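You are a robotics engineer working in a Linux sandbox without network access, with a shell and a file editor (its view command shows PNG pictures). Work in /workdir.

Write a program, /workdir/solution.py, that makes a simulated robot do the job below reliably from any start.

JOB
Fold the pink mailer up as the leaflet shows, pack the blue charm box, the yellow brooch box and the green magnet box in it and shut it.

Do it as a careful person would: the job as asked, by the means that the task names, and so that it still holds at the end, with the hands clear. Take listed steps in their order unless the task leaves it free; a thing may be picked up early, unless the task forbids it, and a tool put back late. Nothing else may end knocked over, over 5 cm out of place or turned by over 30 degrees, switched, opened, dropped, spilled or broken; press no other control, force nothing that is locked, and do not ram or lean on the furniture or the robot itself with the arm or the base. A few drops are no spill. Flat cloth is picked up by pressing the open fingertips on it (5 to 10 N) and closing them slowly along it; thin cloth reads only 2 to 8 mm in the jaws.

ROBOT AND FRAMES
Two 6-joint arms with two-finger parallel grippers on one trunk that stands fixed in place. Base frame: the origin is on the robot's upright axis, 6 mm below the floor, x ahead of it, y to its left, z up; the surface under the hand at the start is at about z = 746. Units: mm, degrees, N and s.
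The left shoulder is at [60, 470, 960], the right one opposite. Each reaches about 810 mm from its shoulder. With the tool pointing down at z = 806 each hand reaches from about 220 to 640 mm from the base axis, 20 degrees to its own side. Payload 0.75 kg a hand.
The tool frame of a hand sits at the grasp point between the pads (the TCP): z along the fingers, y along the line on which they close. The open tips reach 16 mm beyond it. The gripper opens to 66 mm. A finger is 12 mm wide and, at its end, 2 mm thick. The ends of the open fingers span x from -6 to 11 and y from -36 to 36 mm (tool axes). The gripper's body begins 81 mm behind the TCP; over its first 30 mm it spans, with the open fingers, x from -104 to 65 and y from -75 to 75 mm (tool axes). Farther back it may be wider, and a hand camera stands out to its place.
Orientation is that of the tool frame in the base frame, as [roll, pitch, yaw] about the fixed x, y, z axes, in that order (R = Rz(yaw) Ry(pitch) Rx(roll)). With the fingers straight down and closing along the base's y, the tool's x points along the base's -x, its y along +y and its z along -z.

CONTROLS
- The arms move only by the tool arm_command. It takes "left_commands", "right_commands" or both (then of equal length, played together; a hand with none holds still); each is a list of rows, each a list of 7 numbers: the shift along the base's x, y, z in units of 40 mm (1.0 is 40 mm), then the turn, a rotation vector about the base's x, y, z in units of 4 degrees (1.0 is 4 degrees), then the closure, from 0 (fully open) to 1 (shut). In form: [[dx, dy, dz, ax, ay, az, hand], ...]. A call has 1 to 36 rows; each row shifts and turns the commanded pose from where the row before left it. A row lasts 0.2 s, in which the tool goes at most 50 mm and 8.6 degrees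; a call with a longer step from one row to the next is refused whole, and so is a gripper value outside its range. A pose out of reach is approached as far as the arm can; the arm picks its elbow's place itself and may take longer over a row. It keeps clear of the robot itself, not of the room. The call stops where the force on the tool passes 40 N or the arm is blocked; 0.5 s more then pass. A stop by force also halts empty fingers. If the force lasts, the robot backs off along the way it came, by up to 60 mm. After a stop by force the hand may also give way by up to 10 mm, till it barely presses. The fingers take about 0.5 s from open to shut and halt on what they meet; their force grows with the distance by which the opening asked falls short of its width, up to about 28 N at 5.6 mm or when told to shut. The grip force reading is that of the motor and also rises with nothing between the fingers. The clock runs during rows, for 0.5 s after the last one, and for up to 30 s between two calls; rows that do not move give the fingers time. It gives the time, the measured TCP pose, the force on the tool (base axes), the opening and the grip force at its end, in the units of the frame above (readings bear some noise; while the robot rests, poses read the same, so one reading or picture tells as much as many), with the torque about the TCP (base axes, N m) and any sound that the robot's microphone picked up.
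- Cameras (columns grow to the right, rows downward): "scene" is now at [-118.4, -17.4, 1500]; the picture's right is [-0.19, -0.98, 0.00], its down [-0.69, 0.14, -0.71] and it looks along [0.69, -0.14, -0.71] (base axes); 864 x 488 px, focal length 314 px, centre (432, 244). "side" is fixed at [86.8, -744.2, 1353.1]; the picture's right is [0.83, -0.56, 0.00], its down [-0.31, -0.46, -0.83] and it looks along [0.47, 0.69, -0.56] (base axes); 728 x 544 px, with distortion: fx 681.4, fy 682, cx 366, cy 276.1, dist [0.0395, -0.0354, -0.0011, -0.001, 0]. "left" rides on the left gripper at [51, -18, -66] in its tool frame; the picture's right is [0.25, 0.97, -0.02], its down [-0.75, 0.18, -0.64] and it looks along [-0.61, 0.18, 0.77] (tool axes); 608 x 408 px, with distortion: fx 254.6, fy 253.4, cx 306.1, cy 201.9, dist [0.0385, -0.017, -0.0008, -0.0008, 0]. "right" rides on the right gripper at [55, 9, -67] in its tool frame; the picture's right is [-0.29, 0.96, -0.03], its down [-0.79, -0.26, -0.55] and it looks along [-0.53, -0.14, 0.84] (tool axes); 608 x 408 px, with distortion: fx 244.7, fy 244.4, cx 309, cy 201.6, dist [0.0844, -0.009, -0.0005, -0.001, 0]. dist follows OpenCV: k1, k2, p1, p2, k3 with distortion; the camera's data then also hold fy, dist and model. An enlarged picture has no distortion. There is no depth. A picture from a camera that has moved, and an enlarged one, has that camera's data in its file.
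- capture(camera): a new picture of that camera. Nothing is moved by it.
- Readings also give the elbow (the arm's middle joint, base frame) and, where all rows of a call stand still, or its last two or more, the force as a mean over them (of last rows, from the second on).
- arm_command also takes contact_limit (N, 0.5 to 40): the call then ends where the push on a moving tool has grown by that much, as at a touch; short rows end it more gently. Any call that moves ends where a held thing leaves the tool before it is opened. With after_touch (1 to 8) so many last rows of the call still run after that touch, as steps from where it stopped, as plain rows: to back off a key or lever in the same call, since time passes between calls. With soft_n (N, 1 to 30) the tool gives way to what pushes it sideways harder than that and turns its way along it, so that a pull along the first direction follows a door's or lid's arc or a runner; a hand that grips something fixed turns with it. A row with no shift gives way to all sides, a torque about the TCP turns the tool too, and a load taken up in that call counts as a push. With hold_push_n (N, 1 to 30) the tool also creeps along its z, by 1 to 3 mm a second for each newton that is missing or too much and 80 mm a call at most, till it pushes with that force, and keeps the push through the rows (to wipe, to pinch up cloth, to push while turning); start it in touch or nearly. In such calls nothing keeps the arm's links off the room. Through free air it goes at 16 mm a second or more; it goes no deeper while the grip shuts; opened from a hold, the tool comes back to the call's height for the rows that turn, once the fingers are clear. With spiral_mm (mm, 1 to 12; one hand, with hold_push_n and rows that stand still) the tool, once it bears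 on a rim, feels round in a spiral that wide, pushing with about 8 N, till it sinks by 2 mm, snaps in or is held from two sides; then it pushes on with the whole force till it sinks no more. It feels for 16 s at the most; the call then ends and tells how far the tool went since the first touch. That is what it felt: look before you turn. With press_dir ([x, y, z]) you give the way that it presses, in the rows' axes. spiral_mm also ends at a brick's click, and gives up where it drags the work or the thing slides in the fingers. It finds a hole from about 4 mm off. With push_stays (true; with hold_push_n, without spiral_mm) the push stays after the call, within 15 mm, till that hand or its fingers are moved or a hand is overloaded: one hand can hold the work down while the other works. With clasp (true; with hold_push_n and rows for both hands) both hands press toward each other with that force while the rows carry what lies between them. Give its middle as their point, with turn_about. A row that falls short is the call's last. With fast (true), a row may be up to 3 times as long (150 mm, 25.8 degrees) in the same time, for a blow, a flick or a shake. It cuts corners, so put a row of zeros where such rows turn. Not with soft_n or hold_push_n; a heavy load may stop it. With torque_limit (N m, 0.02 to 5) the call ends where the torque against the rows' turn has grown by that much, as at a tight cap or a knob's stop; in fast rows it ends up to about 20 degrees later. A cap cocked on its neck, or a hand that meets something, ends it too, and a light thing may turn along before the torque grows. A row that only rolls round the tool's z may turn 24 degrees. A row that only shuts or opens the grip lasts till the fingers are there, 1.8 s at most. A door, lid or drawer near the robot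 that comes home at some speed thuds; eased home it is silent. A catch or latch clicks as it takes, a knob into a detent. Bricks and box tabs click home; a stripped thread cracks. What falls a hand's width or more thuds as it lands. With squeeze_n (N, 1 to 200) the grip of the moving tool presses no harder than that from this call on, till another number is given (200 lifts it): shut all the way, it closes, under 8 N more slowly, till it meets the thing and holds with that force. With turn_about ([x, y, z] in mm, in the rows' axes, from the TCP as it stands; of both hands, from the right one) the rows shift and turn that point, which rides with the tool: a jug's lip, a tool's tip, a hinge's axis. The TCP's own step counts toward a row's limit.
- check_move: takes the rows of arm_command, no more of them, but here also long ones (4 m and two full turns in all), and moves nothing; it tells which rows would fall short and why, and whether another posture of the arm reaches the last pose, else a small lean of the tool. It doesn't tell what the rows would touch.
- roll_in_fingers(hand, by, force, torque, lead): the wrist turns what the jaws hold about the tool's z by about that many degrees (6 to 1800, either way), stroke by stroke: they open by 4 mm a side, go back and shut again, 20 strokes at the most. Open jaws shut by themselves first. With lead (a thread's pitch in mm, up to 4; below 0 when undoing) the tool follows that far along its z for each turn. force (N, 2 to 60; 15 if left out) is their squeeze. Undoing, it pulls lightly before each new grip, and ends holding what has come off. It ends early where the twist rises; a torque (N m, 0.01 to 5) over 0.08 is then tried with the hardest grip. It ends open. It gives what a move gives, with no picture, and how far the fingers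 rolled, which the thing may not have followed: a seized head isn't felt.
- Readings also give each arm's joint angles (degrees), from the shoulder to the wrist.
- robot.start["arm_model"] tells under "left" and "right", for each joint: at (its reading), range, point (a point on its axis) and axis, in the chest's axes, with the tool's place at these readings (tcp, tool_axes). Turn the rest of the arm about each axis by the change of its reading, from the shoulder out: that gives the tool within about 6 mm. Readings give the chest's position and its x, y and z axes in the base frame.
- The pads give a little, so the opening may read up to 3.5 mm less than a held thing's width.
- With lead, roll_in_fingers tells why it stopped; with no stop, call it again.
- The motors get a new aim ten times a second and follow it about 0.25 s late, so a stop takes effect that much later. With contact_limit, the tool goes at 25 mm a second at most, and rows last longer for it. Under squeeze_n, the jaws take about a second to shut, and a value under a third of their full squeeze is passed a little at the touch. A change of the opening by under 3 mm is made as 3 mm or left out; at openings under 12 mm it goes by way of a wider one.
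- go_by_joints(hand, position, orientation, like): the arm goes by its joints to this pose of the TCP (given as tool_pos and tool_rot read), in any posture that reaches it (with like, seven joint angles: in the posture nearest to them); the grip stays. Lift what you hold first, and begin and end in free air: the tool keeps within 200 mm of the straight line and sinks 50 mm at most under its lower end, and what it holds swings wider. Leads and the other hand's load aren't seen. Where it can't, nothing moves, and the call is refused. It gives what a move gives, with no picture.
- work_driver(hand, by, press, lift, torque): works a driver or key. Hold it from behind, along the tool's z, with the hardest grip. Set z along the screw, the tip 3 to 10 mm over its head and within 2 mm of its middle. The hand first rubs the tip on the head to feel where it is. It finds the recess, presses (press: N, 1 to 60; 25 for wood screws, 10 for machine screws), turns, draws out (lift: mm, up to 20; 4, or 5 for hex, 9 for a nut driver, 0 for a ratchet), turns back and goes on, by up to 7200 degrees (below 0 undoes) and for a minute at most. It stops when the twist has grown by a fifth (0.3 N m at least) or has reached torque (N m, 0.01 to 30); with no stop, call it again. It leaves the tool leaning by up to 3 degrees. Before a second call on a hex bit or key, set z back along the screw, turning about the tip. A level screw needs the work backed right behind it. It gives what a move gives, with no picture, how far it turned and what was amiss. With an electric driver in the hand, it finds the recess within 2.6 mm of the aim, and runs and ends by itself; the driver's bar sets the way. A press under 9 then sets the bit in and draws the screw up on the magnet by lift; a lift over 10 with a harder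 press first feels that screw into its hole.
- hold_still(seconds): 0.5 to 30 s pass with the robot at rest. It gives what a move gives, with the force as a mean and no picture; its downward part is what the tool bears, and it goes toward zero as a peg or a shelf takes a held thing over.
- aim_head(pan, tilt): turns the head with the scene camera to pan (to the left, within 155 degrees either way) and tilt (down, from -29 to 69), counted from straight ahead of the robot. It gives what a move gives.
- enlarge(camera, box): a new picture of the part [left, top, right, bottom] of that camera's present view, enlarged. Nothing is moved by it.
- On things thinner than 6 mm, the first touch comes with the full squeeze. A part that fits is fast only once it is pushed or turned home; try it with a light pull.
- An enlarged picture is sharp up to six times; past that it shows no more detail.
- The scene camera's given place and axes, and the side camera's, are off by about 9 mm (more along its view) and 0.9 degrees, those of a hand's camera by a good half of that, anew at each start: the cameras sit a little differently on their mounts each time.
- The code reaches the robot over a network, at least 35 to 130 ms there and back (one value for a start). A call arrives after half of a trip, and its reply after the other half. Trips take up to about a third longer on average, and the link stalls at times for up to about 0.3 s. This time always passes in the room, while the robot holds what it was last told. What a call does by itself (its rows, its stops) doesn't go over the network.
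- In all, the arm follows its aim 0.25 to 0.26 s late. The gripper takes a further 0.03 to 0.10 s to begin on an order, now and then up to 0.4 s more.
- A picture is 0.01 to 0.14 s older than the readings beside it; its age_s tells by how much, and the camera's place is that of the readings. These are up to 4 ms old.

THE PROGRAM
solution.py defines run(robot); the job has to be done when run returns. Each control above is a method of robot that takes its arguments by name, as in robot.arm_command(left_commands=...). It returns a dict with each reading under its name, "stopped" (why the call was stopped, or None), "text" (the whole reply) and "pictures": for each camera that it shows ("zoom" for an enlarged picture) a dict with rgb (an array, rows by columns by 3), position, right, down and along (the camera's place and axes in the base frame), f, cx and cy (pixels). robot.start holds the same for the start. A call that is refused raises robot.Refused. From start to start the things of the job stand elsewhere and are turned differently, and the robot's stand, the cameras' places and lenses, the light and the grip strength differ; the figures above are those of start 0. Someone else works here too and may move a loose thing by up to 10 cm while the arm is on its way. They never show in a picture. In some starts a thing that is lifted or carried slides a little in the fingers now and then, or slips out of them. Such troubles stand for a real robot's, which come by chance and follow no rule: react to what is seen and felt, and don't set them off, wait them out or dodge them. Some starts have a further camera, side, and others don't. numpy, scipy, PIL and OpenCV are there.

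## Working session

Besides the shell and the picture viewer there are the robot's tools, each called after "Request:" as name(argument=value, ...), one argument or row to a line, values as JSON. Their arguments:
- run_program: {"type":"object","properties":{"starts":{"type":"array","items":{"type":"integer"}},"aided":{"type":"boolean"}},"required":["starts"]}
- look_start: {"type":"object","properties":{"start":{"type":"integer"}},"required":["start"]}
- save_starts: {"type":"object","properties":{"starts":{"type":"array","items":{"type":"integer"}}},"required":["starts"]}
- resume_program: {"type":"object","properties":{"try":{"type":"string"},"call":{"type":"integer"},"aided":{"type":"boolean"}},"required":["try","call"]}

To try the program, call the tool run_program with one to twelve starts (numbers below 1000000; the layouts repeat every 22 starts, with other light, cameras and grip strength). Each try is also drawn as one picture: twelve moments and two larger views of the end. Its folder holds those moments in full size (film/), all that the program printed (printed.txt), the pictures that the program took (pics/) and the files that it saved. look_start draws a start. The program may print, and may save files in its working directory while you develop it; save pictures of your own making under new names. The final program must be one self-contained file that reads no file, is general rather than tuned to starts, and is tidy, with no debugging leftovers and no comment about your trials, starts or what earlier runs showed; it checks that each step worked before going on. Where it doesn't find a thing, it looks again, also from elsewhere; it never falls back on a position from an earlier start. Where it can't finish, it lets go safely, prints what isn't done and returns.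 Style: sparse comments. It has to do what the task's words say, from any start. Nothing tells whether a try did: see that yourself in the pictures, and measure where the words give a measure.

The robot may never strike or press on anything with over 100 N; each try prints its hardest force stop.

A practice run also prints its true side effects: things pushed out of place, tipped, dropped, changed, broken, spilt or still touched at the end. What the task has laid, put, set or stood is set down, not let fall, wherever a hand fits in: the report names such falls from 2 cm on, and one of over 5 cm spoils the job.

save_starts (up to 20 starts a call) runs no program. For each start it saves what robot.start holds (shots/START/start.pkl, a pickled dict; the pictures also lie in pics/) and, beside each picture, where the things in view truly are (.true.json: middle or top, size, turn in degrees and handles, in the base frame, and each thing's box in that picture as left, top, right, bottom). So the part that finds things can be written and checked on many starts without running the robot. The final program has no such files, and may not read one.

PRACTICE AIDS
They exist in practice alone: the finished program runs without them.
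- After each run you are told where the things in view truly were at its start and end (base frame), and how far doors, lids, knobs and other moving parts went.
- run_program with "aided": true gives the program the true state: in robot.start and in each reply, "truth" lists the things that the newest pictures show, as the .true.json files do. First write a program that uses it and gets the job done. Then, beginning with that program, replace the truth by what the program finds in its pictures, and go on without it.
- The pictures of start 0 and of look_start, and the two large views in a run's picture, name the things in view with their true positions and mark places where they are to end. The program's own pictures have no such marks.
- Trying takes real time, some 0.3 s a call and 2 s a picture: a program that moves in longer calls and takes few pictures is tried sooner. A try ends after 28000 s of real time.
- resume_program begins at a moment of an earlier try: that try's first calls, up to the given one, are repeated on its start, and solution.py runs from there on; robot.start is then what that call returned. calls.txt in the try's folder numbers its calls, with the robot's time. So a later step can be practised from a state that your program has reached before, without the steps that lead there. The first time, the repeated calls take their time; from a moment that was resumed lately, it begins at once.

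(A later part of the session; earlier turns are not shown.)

```bash
cd /workdir && cat src/f_fold.py
```

```text
# ---------------------------------------------------------------- handling card

def tilt_of(R):
    return np.degrees(np.arccos(np.clip(-R[..., 2, 2], -1, 1)))


def shifted(key, by, **changes):
    return key._replace(p=key.p + by, push=np.zeros(3), **changes)


def backed(key, distance, **changes):
    return shifted(key, -distance * key.R[..., 2], **changes)


def leaning(closing, pointing, leans):
    """Hand orientations that close along one axis, each both ways round, and what their lean costs."""
    R = about(closing, leans) @ np.column_stack([np.cross(closing, pointing), closing, pointing])
    return np.concatenate([R, R @ rz(180)]), np.tile(leans, 2) ** 2 / 300


def between(rows, step=12):
    """Fills in rows of numbers so that none changes by more than a step."""
    rows = np.array(rows, float).reshape(len(rows), -1)
    parts = [np.linspace(a, b, int(np.abs(b - a).max() / step) + 2)[1:] for a, b in zip(rows, rows[1:])]
    return np.concatenate([rows[:1]] + parts)


def sprung(rest, bent):
    """The angle to which a crease springs back."""
    return 0.6 * bent if bent > rest else min(rest, bent + max(12, 0.4 * (rest - bent)))


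def side_panels(s):
    return [f"{SIDES[s]} {part}" for part in ("outer wall", "wall top", "inner wall")]


class Folder(Bench):
    def shapes(self, names, rows):
        return [self.mailer.bent(dict(zip(names, row))) for row in between(rows)]

    def hold(self, s):
        """The left hand pins side s to the table, by its flat strip or by its finished wall."""
        m, arm = self.mailer, self.left
        if m[f"{SIDES[s]} outer wall"] > 45:
            spots, u, height, gap, force = [(89, 0)], -22, 66.5, 50, 16
        else:
            spots, u, height, gap, force = [(v, t) for v in (180, 190, 200, 208) for t in range(-36, 37, 6)], 0, BOARD, OPEN, 22
        R = np.concatenate([fan(rz(t) @ m.place[1] @ X) for _, t in spots])
        v, t = np.repeat(spots, len(R) // len(spots), axis=0).T
        cost = (v - v[0]) / 4 + np.abs(t) / 10 + 1e3 * (v + 33 * cs(np.abs(t))[1] > 216) + np.abs(tilt_of(R) - 45) / 5
        key = Key(apply(m.place, np.c_[0 * v + u, s * v, height + 5.2 * np.abs(R[:, 2, 0])]), R, gap, m, -force * Z, cost)
        keys = [shifted(key, 45 * Z), shifted(key, 10 * Z), shifted(key, 0 * Z), key]
        ways = list(map((yield from self.choose(arm, keys)), keys))
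        self.approach(arm, ways[0])
        arm.move(ways[1:2], 50, True)
        self.held = s
        arm.move(ways[2:], 25)

    def approach(self, arm, way):
        self.travel(arm, way)

    def rest(self, arm):
        """Takes a hand out of the way and out of the view."""
        p = vec(330, -480 * arm.side, 250)
        if np.linalg.norm(arm.aim[0] - p) > 70:
            roll = np.clip(arm.goal[5], -120, 120) - arm.inverse(p, DOWN)[5]
            self.travel(arm, Way(p, DOWN @ rz(arm.side * roll)))

    def stand_back(self):
        """Turns the right hand's camera on the mailer from the side."""
        arm, middle = self.right, self.mailer.place[0] + 50 * Z
        sight = unit(vec(-0.1, 0.66, -0.75))
        R = ry(-bearing(sight[0], -sight[2])) @ rz(90) @ ry(10 - bearing(sight[1], -sight[2])) @ DOWN
        p = middle - 300 * sight
        if np.linalg.norm(arm.aim[0] - p) > 30 or arm.gap < OPEN:
            self.travel(arm, Way(p, R, OPEN))

    def let_go(self):
        if self.held:
            self.held = None
            self.left.shift(50 * Z)
            self.rest(self.left)

    def blocked(self, shape, shifts):
        """How badly the mailer would run into other things when shifted by each of these."""
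        low = shape.cloud()[::5]
        room = self.clutter.room(low[low[:, 2] < 30] + shifts[:, None])
        return (np.clip(1 - room / 12, 0, None) ** 2).sum(-1)

    def track(self, goal, swing):
        """The mailer's shapes on its way over the table, round the other things."""
        p, Q = self.mailer.place
        detours = np.mgrid[-120:121:10, -160:161:10, 0:1].reshape(3, -1).T
        shapes, detour = [self.mailer], np.zeros(3)
        for t in np.linspace(0, 1, 4 + int(abs(swing) / 12))[1:]:
            shape = self.mailer.moved((p + (goal - p) * t, rz(swing * t) @ Q))
            cost = self.blocked(shape, detours) + ((detours - detour) ** 2 + detours ** 2).sum(1) / 4000
            detour = detours[cost.argmin()] * (t < 1)
            shapes.append(shape.moved((shape.place[0] + detour, shape.place[1])))
        return shapes

    def drag(self, goal, swing):
        """Slides the flat blank with both fingertips pressed on one of its small panels."""
        arm, (R, cost) = self.right, leaning(X, -Z, np.arange(-40, 41, 5))
        spots = [(0, -126, 0), (0, -192, 2), (178, -106, 8), (0, 126, 4), (178, 106, 12)]
        u, v, extra = np.repeat(spots, len(R), axis=0).T
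        R, cost = np.tile(R, (len(spots), 1, 1)), np.tile(cost, len(spots)) * 4 + extra
        tips = np.c_[u, v, BOARD + 5.2 * np.abs(R[:, 2, 0])]
        keys = [Key(apply(m.place, tips), m.place[1] @ R, OPEN, m, -14 * Z, cost) for m in self.track(goal, swing)]
        keys = [shifted(keys[0], z * Z) for z in (45, 10, 0)] + keys + [shifted(keys[-1], z * Z) for z in (0, 45)]
        ways = list(map((yield from self.choose(arm, keys)), keys))
        self.approach(arm, ways[0])
        arm.move(ways[1:2], 50, True)
        arm.move([ways[2], ways[2]._replace(push=-7 * Z)], 25)
        higher = np.clip(arm.pose[0] - ways[2].p, -3, 3) * Z
        pulls = 4.5 * unit(np.gradient([way.p for way in ways[3:-2]], axis=0))
        arm.move([Way(way.p + higher, way.R, OPEN, way.push + pull) for way, pull in zip(ways[3:], pulls)], 35)
        log('   drag', higher[2], arm.reply['right_force'], arm.pose[0] - ways[-3].p, apply(invert(self.mailer.place), ways[2].p))
        self.mailer = keys[-1].mailer
        arm.move([Way(*arm.pose), Way(arm.pose[0] + 45 * Z, arm.pose[1])], 50, True)

    def slide(self, goal, swing):
        """Takes the mailer by its front wall and slides it over the table."""
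        R, cost = leaning(X, -Z, np.arange(-45, 46, 5))
        spots = np.repeat([(-56.5, v, 44) for v in (-45, 45)], len(R), axis=0)
        keys = [Key(apply(m.place, spots), m.place[1] @ np.r_[R, R], BOARD, m, cost=np.r_[cost, cost])
                for m in self.track(goal, swing)]
        yield from self.stroke([backed(keys[0], d, gap=34) for d in (60, 40, 0)], keys, keys[-1:], 0.5, True)

    def prise(self, name, edge, angle):
        """Pinches a flat panel between its edge and a fingertip pressed on the card, and rocks it up."""
        m, arm, panel = self.mailer, self.right, PANELS[name]
        out, axis = m.place[1] @ panel.out, m.place[1] @ panel.axis
        R, cost = leaning(out, -Z, np.arange(-30, 31, 3))
        edge = m.at(name, *edge, -BOARD / 2) * [1, 1, 0]
        span = OPEN if panel.length < 58 else panel.length - 5  # a fingertip would wedge in the crease itself

        def key(finger, x, z, tilt, force=0, width=span, gap=span):
            T = about(axis, tilt)
            p = edge + out * x + z * Z - finger * T @ out * (width + 1) / 2
            return Key(p, T @ R, gap, m.bent({name: max(tilt, m[name])}), -force * Z, 20 * cost)

        def tip(finger):
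            p, Q = arm.pose
            p = p + finger * Q[:, 1] * np.sign(Q[:, 1] @ out) * (arm.width + 1) / 2 - edge
            return p @ out, p[2]

        def go(speed, *keys, free=False):
            arm.move(map(pick, keys), speed, free)
            if VERB > 1: log('     ', vec(*tip(1)), vec(*tip(-1)), arm.width, arm.reply['right_finger_force'], arm.reply['right_force'])

        pick = yield from self.choose(arm, [key(1, 4, 45, -7), key(1, 4, 0, -7), backed(key(-1, 3 - span, 5, angle), 25)]
                           + [key(-1, 3 - span, 3, tilt) for tilt in np.linspace(angle, 0, 4)])
        self.travel(arm, pick(key(1, 4, 45, -7)))
        for beside in (4, 7, 10):
            go(40, key(1, beside, 20, -7), free=True)
            go(25, key(1, beside, 8, -7), free=True)
            go(20, key(1, beside, 0, -7), key(1, beside, 0, -7, 9))
            table = tip(1)[1]
            go(20, key(1, beside, table, -2.8, 9), key(-1, beside - span - 1, table + BOARD, 2, 13))
            x, card = tip(-1)
            if card > table + 1.3:
                break
        level = np.degrees((table + 0.5 - card) / span)
        for _ in range(3):
            go(20, key(-1, x, card, level, 11), key(-1, x, card, level, 16))
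            if tip(1)[1] < table + 1.1:
                break
            level -= np.degrees((tip(1)[1] - table - 0.4) / span)

        def rocked(tilt, force=14, width=-x - 1, gap=-x - 20):
            c, s = np.multiply(cs(tilt), max(0, panel.length + x))
            return key(-1, min(x, -panel.length) + c, card + s, level + tilt, force, width, gap)

        arm.squeeze = 9
        arm.grip(-x - 20)
        go(2, rocked(3))
        go(50, *map(rocked, np.linspace(5, angle, 6)))
        self.peek("prised")
        arm.squeeze = 200
        go(40, rocked(angle, 0, span, OPEN), backed(rocked(angle, 0, span, OPEN), 25))

    def follow(self, ways, speed, tag):
        for i in range(0, len(ways), CHUNK):
            self.right.move(ways[i:i + CHUNK], speed)
            self.peek(tag)

    def stroke(self, coming, there, back, dwell, grip=False, slow=0):
        """Comes up to the card, leads it there (the last keys slowly), lets the crease set and leads it back."""
        arm = self.right
        leaving = [backed(back[-1], distance, gap=26 if grip else back[-1].gap) for distance in (0, 45)]
        pick = yield from self.choose(arm, coming + there + back + leaving)
        self.approach(arm, pick(coming[0]))
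        arm.move([pick(coming[1])], 50, True)
        arm.move(map(pick, coming[2:]), 35)
        if grip:
            arm.grip(0)
        self.peek("met")
        self.follow(list(map(pick, there[:len(there) - slow])), 60, "there")
        if slow:
            self.follow(list(map(pick, there[-slow:])), 2.5, "slow")
        self.robot.hold_still(seconds=dwell)
        self.peek("set")
        self.follow(list(map(pick, back)), 60, "back")
        self.mailer = back[-1].mailer
        arm.move(map(pick, leaving), 60)

    def bend(self, name, spot, pointing, leans, names, there, back, dwell=8, scoop=0, push=None):
        """Takes a panel by its faces and leads it there and back. A low one is first scooped up to an angle."""
        m, panel = self.mailer, PANELS[name]
        R, cost = leaning(Z, pointing, leans)
        edge = m.at(name, *vec(*spot, 0) + (panel.length - (vec(*spot, 0) - panel.origin) @ panel.out) * panel.out)
        low = scoop and m[name] < scoop and edge[2] < 90
        gap = 40 if low else 34

        def key(shape):
            return Key(shape.at(name, *spot, 0), shape.frame(name)[1] @ R, BOARD, shape, cost=cost)

        keys = list(map(key, self.shapes(names, [[scoop if low and n == name else m[n] for n in names]] + there)))
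        first = keys[0]
        coming = [backed(first, distance, gap=gap) for distance in (60, 40, 0)]
        if low:
            out, under = m.place[1] @ panel.out, min(edge[2], 20)
            raised = shifted(first, first.mailer.normal(name) * (gap - BOARD) / 2, gap=gap)
            outside = edge + 9 * out + (2.5 - under + 5.2 * np.abs(first.R[:, 2, :1])) * Z
            beside = shifted(raised, outside - first.p, mailer=m)
            coming = [shifted(beside, 35 * Z), shifted(beside, 10 * Z), beside,
                      shifted(beside, -(9 + under) * out), raised, first]
        if push:
            keys = [k._replace(push=-np.interp(k.mailer[names[0]], *push) * Z) for k in keys]
        back = list(map(key, self.shapes(names, there[-1:] + back)))
        yield from self.stroke(coming, keys, back, dwell, True, 2 * bool(push))

    def raise_front_wall(self, v):
        return self.bend("front wall", (-101, v), X, np.arange(-40, 41, 5), ["front wall"], [[128]], [[80]], 3, 70)

    def press_front_wall(self, v, most):
        """Folds the raised wall so far over that it springs back to upright."""
        name = "front wall"
        R = self.mailer.place[1] @ np.concatenate([
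            about(X, lean) @ ry(-tilt) @ rz(np.arange(0, 360, 30)) @ DOWN
            for lean in range(-30, 31, 15) for tilt in range(10, 61, 10)])

        def key(shape, clear=0):
            n = shape.normal(name)
            p = shape.at(name, -109, v, -BOARD / 2 - clear) - (np.abs(n @ R) @ vec(5.2, 2, 0))[:, None] * n
            return Key(p, R, 0, shape, -np.interp(shape[name], [125, 150], [0, 9]) * Z)

        yield from self.stroke([key(self.mailer, clear) for clear in (30, 12, 0)],
                               list(map(key, self.shapes([name], [self.mailer[name], most - 9, most]))),
                               [key(shape, 4) for shape in self.shapes([name], [most - 6, 86])], 7, slow=2)

    def fold_back_wall(self, most):
        """Leads the back wall by the lid, which is bent back out of the way by it."""
        names = ["back wall", "lid", "right lid wing"]
        rows = [(10, 14, 45), (45, 18, 45), (75, 8, 10), (105, -25, 0), (140, -70, 0), (most, 68 - most, 0)]
        return self.bend(names[2], (182, -106), Y, np.arange(-40, 41, 5), names,
                         [row for row in rows if row[0] > self.mailer[names[0]]], [(125, -70, -5), (96, -50, -8)],
                         7, 45, ([95, 115, 150], [2, 7, 10]))

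    def fold_ear(self, s, end, most):
        names = [f"{ENDS[end]} wall", f"{SIDES[s]} {ENDS[end]} ear"]
        ear = self.mailer[names[1]]
        return self.bend(names[1], (98 * end, 124 * s), -end * X, s * end * np.arange(-30, 86, 5), names,
                         [(90, min(most, ear + 20)), (90, most)], [(92, sprung(ear, most))], 8 if most > 90 else 3)

    def raise_side(self, s):
        names = side_panels(s)
        return self.bend(names[2], (0, 198 * s), -s * Y, np.arange(-40, 41, 5), names,
                         [(max(20, self.mailer[names[0]]), 8, 42), (84, 9, 36)], [(50, 2, 22)], 4, 50)

    def roll_side(self, s):
        """One finger tips the inner wall over the ears; both then pinch it and draw its tabs down into the slots."""
        m, arm = self.mailer, self.right
        names, out, clicks = side_panels(s), s * m.place[1] @ Y, arm.clicks
        R, cost = leaning(out, -Z, np.arange(-30, 31, 5))

        def key(outer, top, inner, along, tilt):
            shape, T = m.bent(dict(zip(names, (outer, top, inner)))), about(np.cross(Z, out), tilt)
            tip = shape.at(names[2], 0, s * (163.2 + along), -BOARD / 2)
            gap = min(OPEN, (m.at("bottom", 0, s * 95, 0) - tip) @ out + 2 * max(0, tilt + 3))
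            return Key(tip + T @ out * gap / 2, T @ R, gap, shape, cost=3 * cost)

        keys = [key(*row) for row in between([
            (*(m[n] for n in names), 32, 55), (90, 4, 24, 32, 45), (90, 30, 30, 34, 28), (90, 60, 36, 41, 10),
            (90, 95, 45, 50, -6), (90, 85, 75, 43, -6), (90, 70, 110, 42, -3)], 10)]
        keys = [shifted(keys[0], d * out) for d in (40, 18)] + keys
        leaving = [backed(keys[-1], d, gap=40) for d in (0, 50)]
        pick = yield from self.choose(arm, keys + leaving)
        self.travel(arm, pick(keys[0]))
        arm.move([pick(keys[1])], 50, True)
        self.follow(list(map(pick, keys[2:-8])), 40, "roll")
        self.follow(list(map(pick, keys[-8:])), 20, "roll")
        arm.grip(0)
        self.peek("pinched")
        pinch = keys[-1]._replace(gap=0)
        if arm.width > 13:  # the tabs have caught on the floor
            arm.move([pick(key(90, 70, 110, 42, 8)._replace(p=pinch.p, gap=0)), pick(pinch)])
        for arm.squeeze, down, push in ((6, 2, 6), (9, 5, 13), (12, 8, 20)):
            if arm.clicks < clicks + 2:
                arm.move([pick(pinch._replace(p=pinch.p - down * Z, push=-push * Z))], 10)
                self.peek("pushed")
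        arm.squeeze = 200
        arm.move([Way(*arm.pose, 40), pick(leaving[-1])], 60)

    def fold_wing(self, s, most):
        """Towards the end of this stroke the hand presses the flap back."""
        names, flap = [f"{SIDES[s]} lid wing", "tuck flap"], self.mailer["tuck flap"]
        rows = [(angle, flap if angle < 125 else -55) for angle in (min(most, 124), min(most, 126), most)]
        return self.bend(names[0], (192, 120 * s), -X, s * np.arange(15, 61, 5), names,
                         rows, rows[1::-1] + [(sprung(self.mailer[names[0]], most), flap)])

    def fold_flap(self, s, most):
        return self.bend("tuck flap", (268, 30 * s), -X, s * np.arange(0, 61, 5), ["tuck flap"], [[most]], [[most * 0.6]])

    def shut(self):
        """One finger pushes the lid over while the other steers its flap behind the front wall."""
        m, arm = self.mailer, self.right
        ahead = -m.place[1] @ X
        R, cost = leaning(ahead, -Z, np.arange(-40, 41, 5))

        def key(lid, flap, tilt, gap):
            shape, T = m.bent({"lid": lid, "tuck flap": flap}), about(np.cross(ahead, Z), tilt)
            tip = shape.at("lid", np.interp(lid, [-35, 0, 25], [218, 205, 180]), 0, -BOARD / 2)
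            return Key(tip + T @ ahead * (gap + 2) / 2, T @ R, gap, shape, cost=cost)

        flap, lid = m["tuck flap"], np.clip(m["lid"], 30, 56)
        tipping, tucking = ([key(*row) for row in between(rows)] for rows in (
            [(m["lid"], flap, 40, 0), (lid, flap, 102 - lid, 0), (lid, flap, 102 - lid, OPEN),
             (lid, flap, 66 - lid, OPEN), (lid, 118, 46 - lid, 46)],
            [(lid + 3, 124, 43 - lid, 41), (60, 124, -14, 41), (68, 116, -12, 41), (70, 100, 26, 41), (90, 90, 8, 41)]))
        keys = [shifted(tipping[0], -d * m.normal("lid") + d * Z / 2) for d in (30, 14)] + tipping + tucking
        away = shifted(keys[-1], 60 * Z)
        pick = yield from self.choose(arm, keys + [away])
        self.travel(arm, pick(keys[0]))
        arm.move([pick(keys[1])], 50, True)
        self.follow(list(map(pick, tipping)), 40, "tip")
        self.mailer = tipping[-1].mailer
        self.let_go()
        self.follow(list(map(pick, tucking)), 40, "tuck")
        arm.move([pick(keys[-1]._replace(push=-9 * Z))])
        self.robot.hold_still(seconds=10)
        self.mailer = away.mailer
        arm.move([pick(away)], 40)
```

```bash
cd /workdir && cat src/g_pack.py src/h_job.py src/dbg.py exp/h.py exp/e.py exp/e1.py exp/w.py
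```

```text
# ---------------------------------------------------------------- packing

ROW = 4  # the boxes lie in a row this far behind the middle of the mailer's bottom


class Packer(Folder):
    def carry(self, arm, name, goal):
        """Takes a box by its long sides and sets it down at the goal."""
        item, (R, cost) = self.items[name], leaning(Y, -Z, np.arange(-42, 43, 7))
        first, last, flip, i = np.array(np.meshgrid([0, -9, 9], [0, -9, 9], [0, 180], range(len(R)))).reshape(4, -1)
        cost = 6 * cost[i] + 3 * (np.abs(first) + np.abs(last))
        width, height = item.size[1], item.size[2] - 11
        take = Key(item.place[0] + height * Z, item.place[1] @ about(X, first) @ R[i], width + 14, self.mailer, cost=cost)
        put = Key(goal[0] + height * Z, goal[1] @ rz(flip) @ about(X, last) @ R[i], width + 6, self.mailer)
        over, above = backed(take, 45), shifted(put, 100 * Z)
        pick = yield from self.choose(arm, [over, take, shifted(take, 45 * Z), above, put])

        def bear(key, speed, free=True):
            arm.move([pick(key._replace(gap=arm.gap))], speed, free)
            if abs(arm.width - width) > 8:
                raise Trouble(f"the {name} is not between the fingers")

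        self.approach(arm, pick(over), name)
        arm.move([pick(backed(take, 22))], 50, True)
        arm.move([pick(take)], 30)
        arm.squeeze = 9
        arm.grip(width - 18)
        self.peek("gripped")
        bear(shifted(take, 12 * Z), 30)
        bear(shifted(take, 45 * Z), 60)
        arm.loaded = True
        self.approach(arm, pick(above._replace(gap=arm.gap)))
        arm.loaded = False
        bear(shifted(put, 12 * Z), 60)
        bear(put._replace(push=-2 * Z), 20, False)
        self.peek("put")
        self.items[name] = item._replace(place=goal)
        arm.squeeze = 200
        arm.grip(arm.width + 7)
        arm.move([pick(above._replace(gap=arm.gap))], 60, True)

    def spread(self, gap):
        """Opens the jaws between two packed boxes, to make room for the third."""
        m, arm, (R, cost) = self.mailer, self.right, leaning(Y, -Z, np.arange(-14, 15, 7))
        key = Key(apply(m.place, (ROW, 0, BOARD + 7)), m.place[1] @ R, 0, m, cost=6 * cost)
        keys = [shifted(key, 90 * Z), shifted(key, 25 * Z), key, key._replace(gap=gap), shifted(key, 90 * Z, gap=gap)]
        ways = list(map((yield from self.choose(arm, keys)), keys))
        self.approach(arm, ways[0])
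        arm.move(ways[1:2], 60, True)
        arm.move(ways[2:4], 30)
        arm.move(ways[4:], 60, True)

    def close_up(self, s, edge, top):
        """Pushes the outer box on side s in to that edge, clear of the lid's wing."""
        m, arm, (R, cost) = self.mailer, self.right, leaning(Y, -Z, np.arange(-14, 15, 7))
        R = m.place[1] @ about(X, 26 * s) @ R
        keys = [Key(apply(m.place, (ROW, s * v, z)), R, 0, m, cost=6 * cost) for v, z in (
            (65, 95), (80, top + 12), (82, top - 5), (edge + 7, top - 5), (edge + 7, top + 12), (65, 95))]
        ways = list(map((yield from self.choose(arm, keys)), keys))
        self.approach(arm, ways[0])
        arm.move(ways[1:2], 60, True)
        arm.move(ways[2:4], 12)
        arm.move(ways[4:], 60, True)


# ---------------------------------------------------------------- the job

# Where the arms reach the mailer best in each stage, and which side of it the left hand holds.
Stage = namedtuple("Stage", "name x y heading side")
FRONT = Stage("front wall", 410, -240, -8, 1)
BACK = Stage("back wall", 395, -240, -10, 1)
FLANKS = {-1: Stage("right side", 410, -240, -5, 1), 1: Stage("left side", 405, -160, 192, -1)}
LID = Stage("lid's flaps", 400, -155, 192, -1)
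PACKING = Stage("packing", 400, -155, 192, None)
SHUTTING = Stage("shutting", 400, -155, 192, -1)
Step = namedtuple("Step", "stage name actions result")


class Job(Packer):
    def __init__(self, robot):
        super().__init__(robot)
        self.head = Head(robot)
        self.items, self.tries, self.stage = {}, Counter(), None

    def prepare(self):
        for arm in (self.left, self.right):
            arm.park()
        self.head.face(vec(400, -150, 0))
        self.mailer = self.before = Mailer(self.head.find_blank(True))
        pink = pinkness(self.head.wide.rgb)
        card = np.median(sample(pink, self.head.wide.project(self.mailer.cloud())[None]))
        self.tint = (max(0, np.median(pink[robot_mask(self.head.wide.rgb, 3, 3) == 0])), card)
        log('tint', *self.tint)
        self.map_table()
        self.calibrate(self.right)
        self.settle(FRONT)
        self.calibrate(self.left)

    def calibrate(self, arm):
        calibrate_arm(arm, self.mailer.place, survey(arm, self.mailer.place))
        if arm is self.left:
            arm.park()
        self.observe()

    def locked(self, s):
        outer, top, inner = (self.before[name] for name in side_panels(s))
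        return outer > 80 and top + inner > 165

    def observe(self, result=None):
        """Looks at the mailer with the head and the right hand, and updates its place and shape."""
        self.stand_back()
        fixed = {}
        for s in filter(self.locked, SIDES):
            fixed |= dict(zip(side_panels(s), (90, 80, 100)))
            fixed |= {name: 90 for end in ENDS.values() for name in (f"{end} wall", f"{SIDES[s]} {end} ear")}
        before, result = self.before.moved(self.mailer.place).bent(fixed), result or {}
        balls = [ball for arm in (self.left, self.right) for ball in zip(*arm_balls(arm, arm.joints, arm.width)[:2])]
        for margin in (35, 150):
            corners = np.r_[before.corners(), before.bent(result).corners()]
            points = (corners[:, None] + margin * np.array([X, -X, Y, -Y])).reshape(-1, 3)
            sights = [Sight(view, self.tint, balls) for view in (self.head.zoom(points), hand_zoom(self.right, points))]
            self.debug = (sights, before, result, fixed, balls)
            shape = fit_shape(sights, before, result, fixed)
            if sights[0].agreement(shape) > 0.7:
                self.mailer = self.before = shape
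                return
        raise Trouble("the mailer cannot be made out")

    def map_table(self, *ignored):
        self.clutter = Clutter(self.head.look(), [self.mailer.cloud([name]) for name in PANELS] + list(ignored))

    def approach(self, arm, way, name=None):
        self.travel(arm, way)

    def folding_steps(self):
        """What is still to be folded, in order."""
        m = self.mailer

        def flat(name, *edge):
            return m.at(name, *edge, 0)[2] < 9

        def more(name, first):
            return first + 4 * min(2, self.tries[name])

        spots = (-30, 30, 60)
        if flat("front wall", -119.5, 0):
            yield Step(FRONT, "prise the front wall", [self.prise("front wall", (-119.5, v), 40) for v in spots], {"front wall": 16})
        if m["front wall"] < 55:
            yield Step(FRONT, "raise the front wall", map(self.raise_front_wall, spots), {"front wall": 70})
        if m["front wall"] < 85:
            name = "crease the front wall"
            yield Step(FRONT, name, [self.press_front_wall(v, more(name, 149)) for v in spots], {"front wall": 91, "left front ear": -22, "right front ear": -22})
        if flat("right lid wing", 182, -136.2):
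            yield Step(BACK, "prise the lid", [self.prise("right lid wing", (182, -136.2), 36)], {"right lid wing": 15})
        if m["back wall"] < 85:
            name = "fold the back wall"
            yield Step(BACK, name, [self.fold_back_wall(more(name, 154))], {"back wall": 91, "lid": -42, "right lid wing": 5, "left back ear": -28, "right back ear": -28})
        for s, stage in FLANKS.items():
            outer, top, inner = names = side_panels(s)
            if m[outer] > 80 and m[top] + m[inner] > 165:
                continue
            if flat(inner, 0, 224.3 * s):
                yield Step(stage, f"prise the {inner}", [self.prise(inner, (0, 224.3 * s), 40)], {inner: 16})
            for end in ENDS:
                ear = f"{SIDES[s]} {ENDS[end]} ear"
                name = f"fold the {ear}"
                if not 84 < m[ear] < 97:
                    angles = [77] if m[ear] > 90 else [a for a in (more(name, 152), 80, 60, 40) if a > m[ear] + 40]
                    yield Step(stage, name, [self.fold_ear(s, end, angle) for angle in angles], {ear: 90})
            if m[outer] < 33:
                yield Step(stage, f"raise the {outer}", [self.raise_side(s)], dict(zip(names, (47, 0, 22))))
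            yield Step(stage, f"roll the {inner} in", [self.roll_side(s)], dict(zip(names, (90, 80, 100))))
        for s, side in SIDES.items():
            wing = f"{side} lid wing"
            name = f"fold the {wing}"
            if not 84 < m[wing] < 100:
                yield Step(LID, name, [self.fold_wing(s, 79 if m[wing] > 90 else more(name, 155))], {wing: 90, "tuck flap": -12})
        if m["tuck flap"] < 45:
            yield Step(LID, "fold the tuck flap", [self.fold_flap(s, a) for a in (120, 105) for s in SIDES], {"tuck flap": 70})

    def packing_steps(self):
        return iter(())

    def next_step(self):
        for steps in (self.folding_steps(), self.packing_steps()):
            for step in steps:
                return step
        if self.mailer["lid"] < 87:
            return Step(SHUTTING, "shut the lid", [self.shut()], {"lid": 91, "tuck flap": 88})

    def price_at(self, place, stage, limit=TOO_DEAR):
        """The price of the most cramped of a stage's remaining steps, were the mailer at that place."""
        twin, worst = copy(self), 0
        twin.left, twin.mailer = copy(self.left), self.mailer.moved(place)
        if stage.side and (self.held != stage.side or place is not self.mailer.place):
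            worst, twin.left.goal, twin.left.gap = next(twin.hold(stage.side))
        while worst < limit and (step := twin.next_step()) and step.stage is stage and step.result:
            worst = max(worst, self.cheapest(step.actions)[1].cost)
            twin.mailer = twin.mailer.bent(step.result)
        return worst

    def best_place(self, stage):
        """A free place on the table where the arms have room for a stage."""
        best = (self.price_at(self.mailer.place, stage) - 30, self.mailer.place)
        home, shifts = vec(stage.x, stage.y, 0), np.mgrid[-100:61:10, -150:121:15, 0:1].reshape(3, -1).T
        options, costs = [], []
        for swing in range(-30, 31, 6) if best[0] > AMPLE else ():
            options.extend(shifts + swing * Z)
            costs.extend(20 * self.blocked(self.mailer.moved((home, rz(stage.heading + swing))), shifts))
        if options:
            scaled = np.array(options) / [30, 60, 12]
            ranks = costs + 6 * (scaled ** 2).sum(1)
            for _ in range(14):
                i = ranks.argmin()
                place = (home + options[i] * [1, 1, 0], rz(stage.heading + options[i][2]))
                cost = costs[i] + self.price_at(place, stage, min(TOO_DEAR, best[0] - costs[i]))
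                if cost < best[0]:
                    best = (cost, place)
                if best[0] < AMPLE:
                    break
                ranks += 30 * np.exp(-((scaled - scaled[i]) ** 2).sum(1))
        log('  place', stage.name, best[0], best[1][0], bearing(*best[1][1][1::-1, 0]))
        return best[1]

    def settle(self, stage):
        """Brings the mailer to a good place for a stage."""
        if self.held and self.held != stage.side:
            self.let_go()
            self.observe()
        for _ in range(4):
            p, Q = self.best_place(stage)
            swing = rotvec(Q @ self.mailer.place[1].T)[2]
            if np.linalg.norm(p - self.mailer.place[0]) < 6 and abs(swing) < 3:
                break
            if self.held:
                self.let_go()
                self.observe()
            shove = self.slide if self.mailer["front wall"] > 75 else self.drag
            self.do(*(shove(p, a) for a in (swing, swing - 360 * np.sign(swing)) if abs(a) < 240))
            self.observe()
        self.stage = stage

    def recover(self):
        for arm in (self.right, self.left):
            arm.squeeze, arm.loaded = 200, False
        self.right.grip(min(OPEN, self.right.width + 14))
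        self.right.shift(-40 * self.right.aim[1][:, 2])
        self.stage = None

    def work(self):
        while step := self.next_step():
            if self.tries[step.name] > 2:
                raise Trouble(f"could not {step.name}")
            log('>', step.name)
            try:
                if self.stage is not step.stage:
                    self.settle(step.stage)
                elif self.held != step.stage.side:
                    self.do(self.hold(step.stage.side))
                    self.observe()
                else:
                    self.tries[step.name] += 1
                    self.do(*step.actions)
                    self.observe(step.result)
            except Trouble as trouble:
                log('TROUBLE', trouble)
                self.tries[step.name] += 1
                self.recover()
                self.observe(step.result)


import pickle, os, time
from PIL import Image
np.set_printoptions(precision=1, suppress=True, linewidth=200)
_T0 = time.time()
def log(*a):
    with open('log.txt', 'a') as f: print(*[round(float(v), 2) if isinstance(v, (float, np.floating)) else v for v in a], file=f)
class Rec:
    def __init__(s, robot): s._r = robot; s.start = robot.start; s.Refused = robot.Refused; s.n = 0; s.T = {}; s.t = 0; s.note(robot.start)
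    def note(s, r):
        s.t = r.get('time', s.t)
        for t in r.get('truth') or []: s.T[t['name'].replace('pink mailer ', '')] = dict(t, n=s.n)
    def __getattr__(s, k):
        def f(**kw):
            s.n += 1; r = getattr(s._r, k)(**kw); s.note(r)
            if k == 'arm_command':
                x = [l for l in r['text'].split('\n') if not l.startswith(('time', 'left_', 'left joints allow', 'right_', 'right joints allow', 'chest', 'head', 'stops so'))]
                if x: log('   !', s.n, str(x)[:130])
            return r
        return f
SH = {'front wall': 'F', 'back wall': 'B', 'lid': 'lid', 'tuck flap': 'tuck'}
for _s in ('left', 'right'):
    for _a, _b in (('front ear', 'fe'), ('back ear', 'be'), ('outer wall', 'o'), ('wall top', 't'), ('inner wall', 'i'), ('lid wing', 'w')): SH[_s + ' ' + _a] = _s[0].upper() + _b
def truth(robot):
    T = robot.T
    if 'pink mailer' not in T: return ''
    m = T['pink mailer']
    return f"M{[int(v) for v in m['centre']]} y{m['yaw']+90:.0f} t{m['tilt']} " + ' '.join(f"{b}={T[a]['now']:.0f}{'' if T[a]['n']==robot.n else '?'}" for a, b in SH.items() if a in T and abs(T[a]['now']) > .5)
class _P(pickle.Pickler):
    def persistent_id(s, o):
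        if isinstance(o, Rec): return 'robot'
        if isinstance(o, type) and o.__module__ == Rec.__module__: return o.__name__
def save(robot, name, obj):
    n = robot.n + getattr(Rec, 'base', 0)
    with open(f'{name}.pkl', 'wb') as f: _P(f).dump((n, obj))
    log('CHECKPOINT', name, os.path.basename(os.getcwd()), 'call', n, 't', robot.t, 'real', round(time.time() - _T0))
def restore(robot, path):
    u = pickle.Unpickler(open(f'/workdir/runs/{path}.pkl', 'rb')); u.persistent_load = lambda k: robot if k == 'robot' else globals()[k]
    Rec.base, obj = u.load(); return obj
def snap(robot, side, p, r, tag):
    px = side.project(np.array(p)); k = r * side.focal[0] / np.linalg.norm(p - side.frame[0]); k = np.clip(k, 60, 360); s = vec(k, k * .747) * 2; c = np.clip(px - s / 2, 0, side.size - s)
    im = robot.enlarge(camera='side', box=[float(v) for v in (*c, *c + s)])['pictures']['zoom']['rgb']
    Image.fromarray(im).save(f's{robot.n:03d}_{tag}.jpg')


Arm.push = np.zeros(3)
def shot(robot, head, p, tag, r=60):
    v = head.zoom([p + r * X, p - r * X, p + r * Y, p - r * Y]); c = v.project(p).astype(int); k = int(r * v.focal[0] / np.linalg.norm(p - v.frame[0]))
    Image.fromarray(np.uint8(v.rgb)).crop((c[0] - k * 1.25, c[1] - k, c[0] + k * 1.25, c[1] + k)).save(f's{robot.n:03d}_{tag}.jpg')


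VERB = 1
def log_plan(b, arm, keys, picks, costs):
    def why(k, i):
        w = way_of(k, i); q = arm.inverse(w.p, w.R); sh = b.crowding(arm, q, k.gap, b.surroundings(arm, k.mailer)); n = sh.argmax()
        j = np.minimum(q - JOINT_LOW, JOINT_HIGH - q).argmin()
        if joint_margin(q) <= 0 or awkwardness(q) > sh.max() ** 2: return f"q{j + 1}={q[j]:.0f}"
        c = arm_balls(arm, q, k.gap)[0][n]
        return (['fing'] * 48 + ['rail'] * 7 + ['motor', 'mount', 'mount', 'cam', 'wrist', 'wrist'] + ['fore'] * 3)[n] + '(%.0f,%.0f,%.0f)' % tuple(c)
    worst = int(np.argmax(costs)); n = len(keys); sel = sorted(set(np.linspace(0, n - 1, min(n, 7)).astype(int)) | {worst})
    if VERB or max(costs) > 150: log('   plan', arm.name[0], ' '.join(f"{np.degrees(np.arccos(-keys[t].R[picks[t]][2, 2])):.0f}@{bearing(-keys[t].R[picks[t]][1, 2], -keys[t].R[picks[t]][0, 2]):.0f}" + (f":{costs[t]:.0f}" if costs[t] > 25 else '') + (f"[{t}/{n} {why(keys[t], picks[t])}]" if t == worst and costs[t] > 40 else '') for t in sel))
def log_travel(b, arm, steps, gap, tree):
    w = b.crowding(arm, steps, gap, tree, 14).max()
    if w > 9: log('   travel short', w)
def show(m):
    return f"({m.place[0][0]:.0f},{m.place[0][1]:.0f}{',z%.0f' % m.place[0][2] if m.place[0][2] > 1 else ''}) y{m.heading:.0f} " + ' '.join(f"{b}={m[a]:.0f}" for a, b in SH.items() if abs(m[a]) > 1.5)
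CHUNK = 8
Arm.squeeze = 200
Arm.clicks = 0
Bench.limit = TOO_DEAR
_show=show
def show(m): return re.sub(r' ([LR](fe|be|o)|F|B)=(8[89]|9[012])\b| [LR]t=80 [LR]i=(99|100)','',_show(m))
PEEK = False
class Aided(Job):
    M0 = None
    def true_state(s):
        T = s.robot.T; m = T['pink mailer']
        yaw = s.mailer.heading + wrap(m['yaw'] + 90 - s.mailer.heading, 180); Q = rz(yaw)
        if s.M0 is None: s.M0 = vec(*m['centre'][:2], 0) - s.mailer.place[0]; log('M0', s.M0)
        def pitch(n, sign):
            a = vec(*T[n]['axis']) @ Q * (1 if 'left' in n else -1); return wrap(bearing(sign * a[2], a[0]) - 90) + 90
        for wall, part, sign in (('front wall', 'front ear', -1), ('back wall', 'back ear', 1), ('lid', 'lid wing', 1)):
            for n in ('left ' + part, 'right ' + part):
                if 'axis' in T.get(n, {}) and T[n]['n'] > T.get(wall, {'n': -9})['n'] + 2:
                    T[wall] = dict(n=T[n]['n'], now=pitch(n, sign) - (T['back wall']['now'] if wall == 'lid' else 0))
        return Mailer((vec(*m['centre'][:2], 0) - s.M0, Q), s.mailer.angles | {n: T[n]['now'] for n in SH if n in T and T[n]['n'] > s.robot.n - 3})
    def peek(s, tag, pic=True):
        if not PEEK: return
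        shot(s.robot, s.head, s.mailer.place[0] + 60 * Z, tag.replace(' ', '_'), 170) if PEEK == 'head' or not s.side else snap(s.robot, s.side, s.mailer.place[0] + 70 * Z, 200, tag.replace(' ', '_'))
        log(f'{s.robot.t:.0f}s', tag, show(s.true_state()), 't', s.robot.T['pink mailer']['tilt'], 'w', s.right.width, np.int_(s.right.reply['right_force']))
    def observe(s, result=None):
        n0 = s.robot.n
        try: super().observe(result)
        finally:
            sights, before, result, fixed, balls = s.debug; s.debug = None; T = s.robot.T; e = s.mailer; t = s.true_state() if T else e
            pickle.dump(dict(views=[dict(rgb=np.uint8(g.view.rgb), frame=g.view.frame, focal=g.view.focal, centre=g.view.centre) for g in sights], place=t.place, angles=t.angles, est=(e.place, e.angles), before=(before.place, before.angles),
                             result=result, fixed=fixed, balls=balls, tint=s.tint, T=T, M0=s.M0), open(f'v{s.robot.n + getattr(Rec, "base", 0):03d}.pkl', 'wb'))
        d = (e.place[0] - t.place[0])[:2]; ag = [g.agreement(e) for g in sights]
        s.check(show(e) + (f' ag {ag[0]:.2f} {ag[1]:.2f}' if min(ag) < .84 else '') + (f' ERR {d}' if np.abs(d).max() > 2 else '') + ''.join(f' [{SH[n]} is {t[n]:.0f}]' for n in SH if abs(t[n] - e[n]) > 3.5))
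    def check(s, text):
        n = s.robot.n + getattr(Rec, 'base', 0)
        with open(f'c{n}.pkl', 'wb') as f: _P(f).dump((n, s))
        log(f'  c{n} {s.robot.t:.0f}s/{time.time() - _T0:.0f}', text)
    def map_table(s, *a):
        super().map_table(*a); C = s.clutter
        o = s.head.wide.plan(C.CORNER, C.SHAPE, C.STEP, 0); o[C.map == 0] = [255, 0, 0]; Image.fromarray(np.uint8(o[::-1, ::-1])).save(f'm{s.robot.n:03d}.png')
        if not a:
            v = s.head.zoom([(200, -130, 0), (200, 370, 0), (580, -130, 0), (580, 370, 0)]); s.robot.T and s.true_state()
            pickle.dump(dict(rgb=np.uint8(v.rgb), frame=v.frame, focal=v.focal, centre=v.centre, T=s.robot.T, M0=s.M0), open(f'b{s.robot.n:03d}.pkl', 'wb'))
def new(robot, cls=None):
    robot = Rec(robot); j = (cls or Aided)(robot); P = robot.start['pictures']; j.side = View(P['side']) if 'side' in P else None; return j
def begin(robot, path):
    robot = Rec(robot); o = restore(robot, path)
    for n, a in o.mailer.angles.items(): robot.T.setdefault(n, dict(now=a, n=-9))
    return o

View.__getstate__ = lambda s: {k: v for k, v in s.__dict__.items() if k != 'rgb'}
Arm.__getstate__ = lambda s: s.__dict__ | {'reply': {k: v for k, v in s.reply.items() if k != 'pictures'}}
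def run(robot):
    global CHUNK, VERB; VERB = 0; CHUNK = 99
    j = new(robot); j.prepare(); j.work()
def run(robot):
    global CHUNK, VERB, PEEK; VERB = 2; CHUNK = 99
    j = begin(robot, '056_start22/c55'); a = j.right; old = a.send; e = j.mailer.at('front wall', -100, -30, 10)
    def send(c):
        old(c)
        if a.pose[0][2] < 12: snap(j.robot, j.side, e, 50, 'p')
    a.send = send
    j.do(j.prise('front wall', (-119.5, -30), 40))

_run = run
def run(robot):
    import traceback
    try: _run(robot)
    except Exception: log(''.join(l for l in traceback.format_exc().splitlines(True) if not set(l.strip()) <= set('~^'))[-900:])
```

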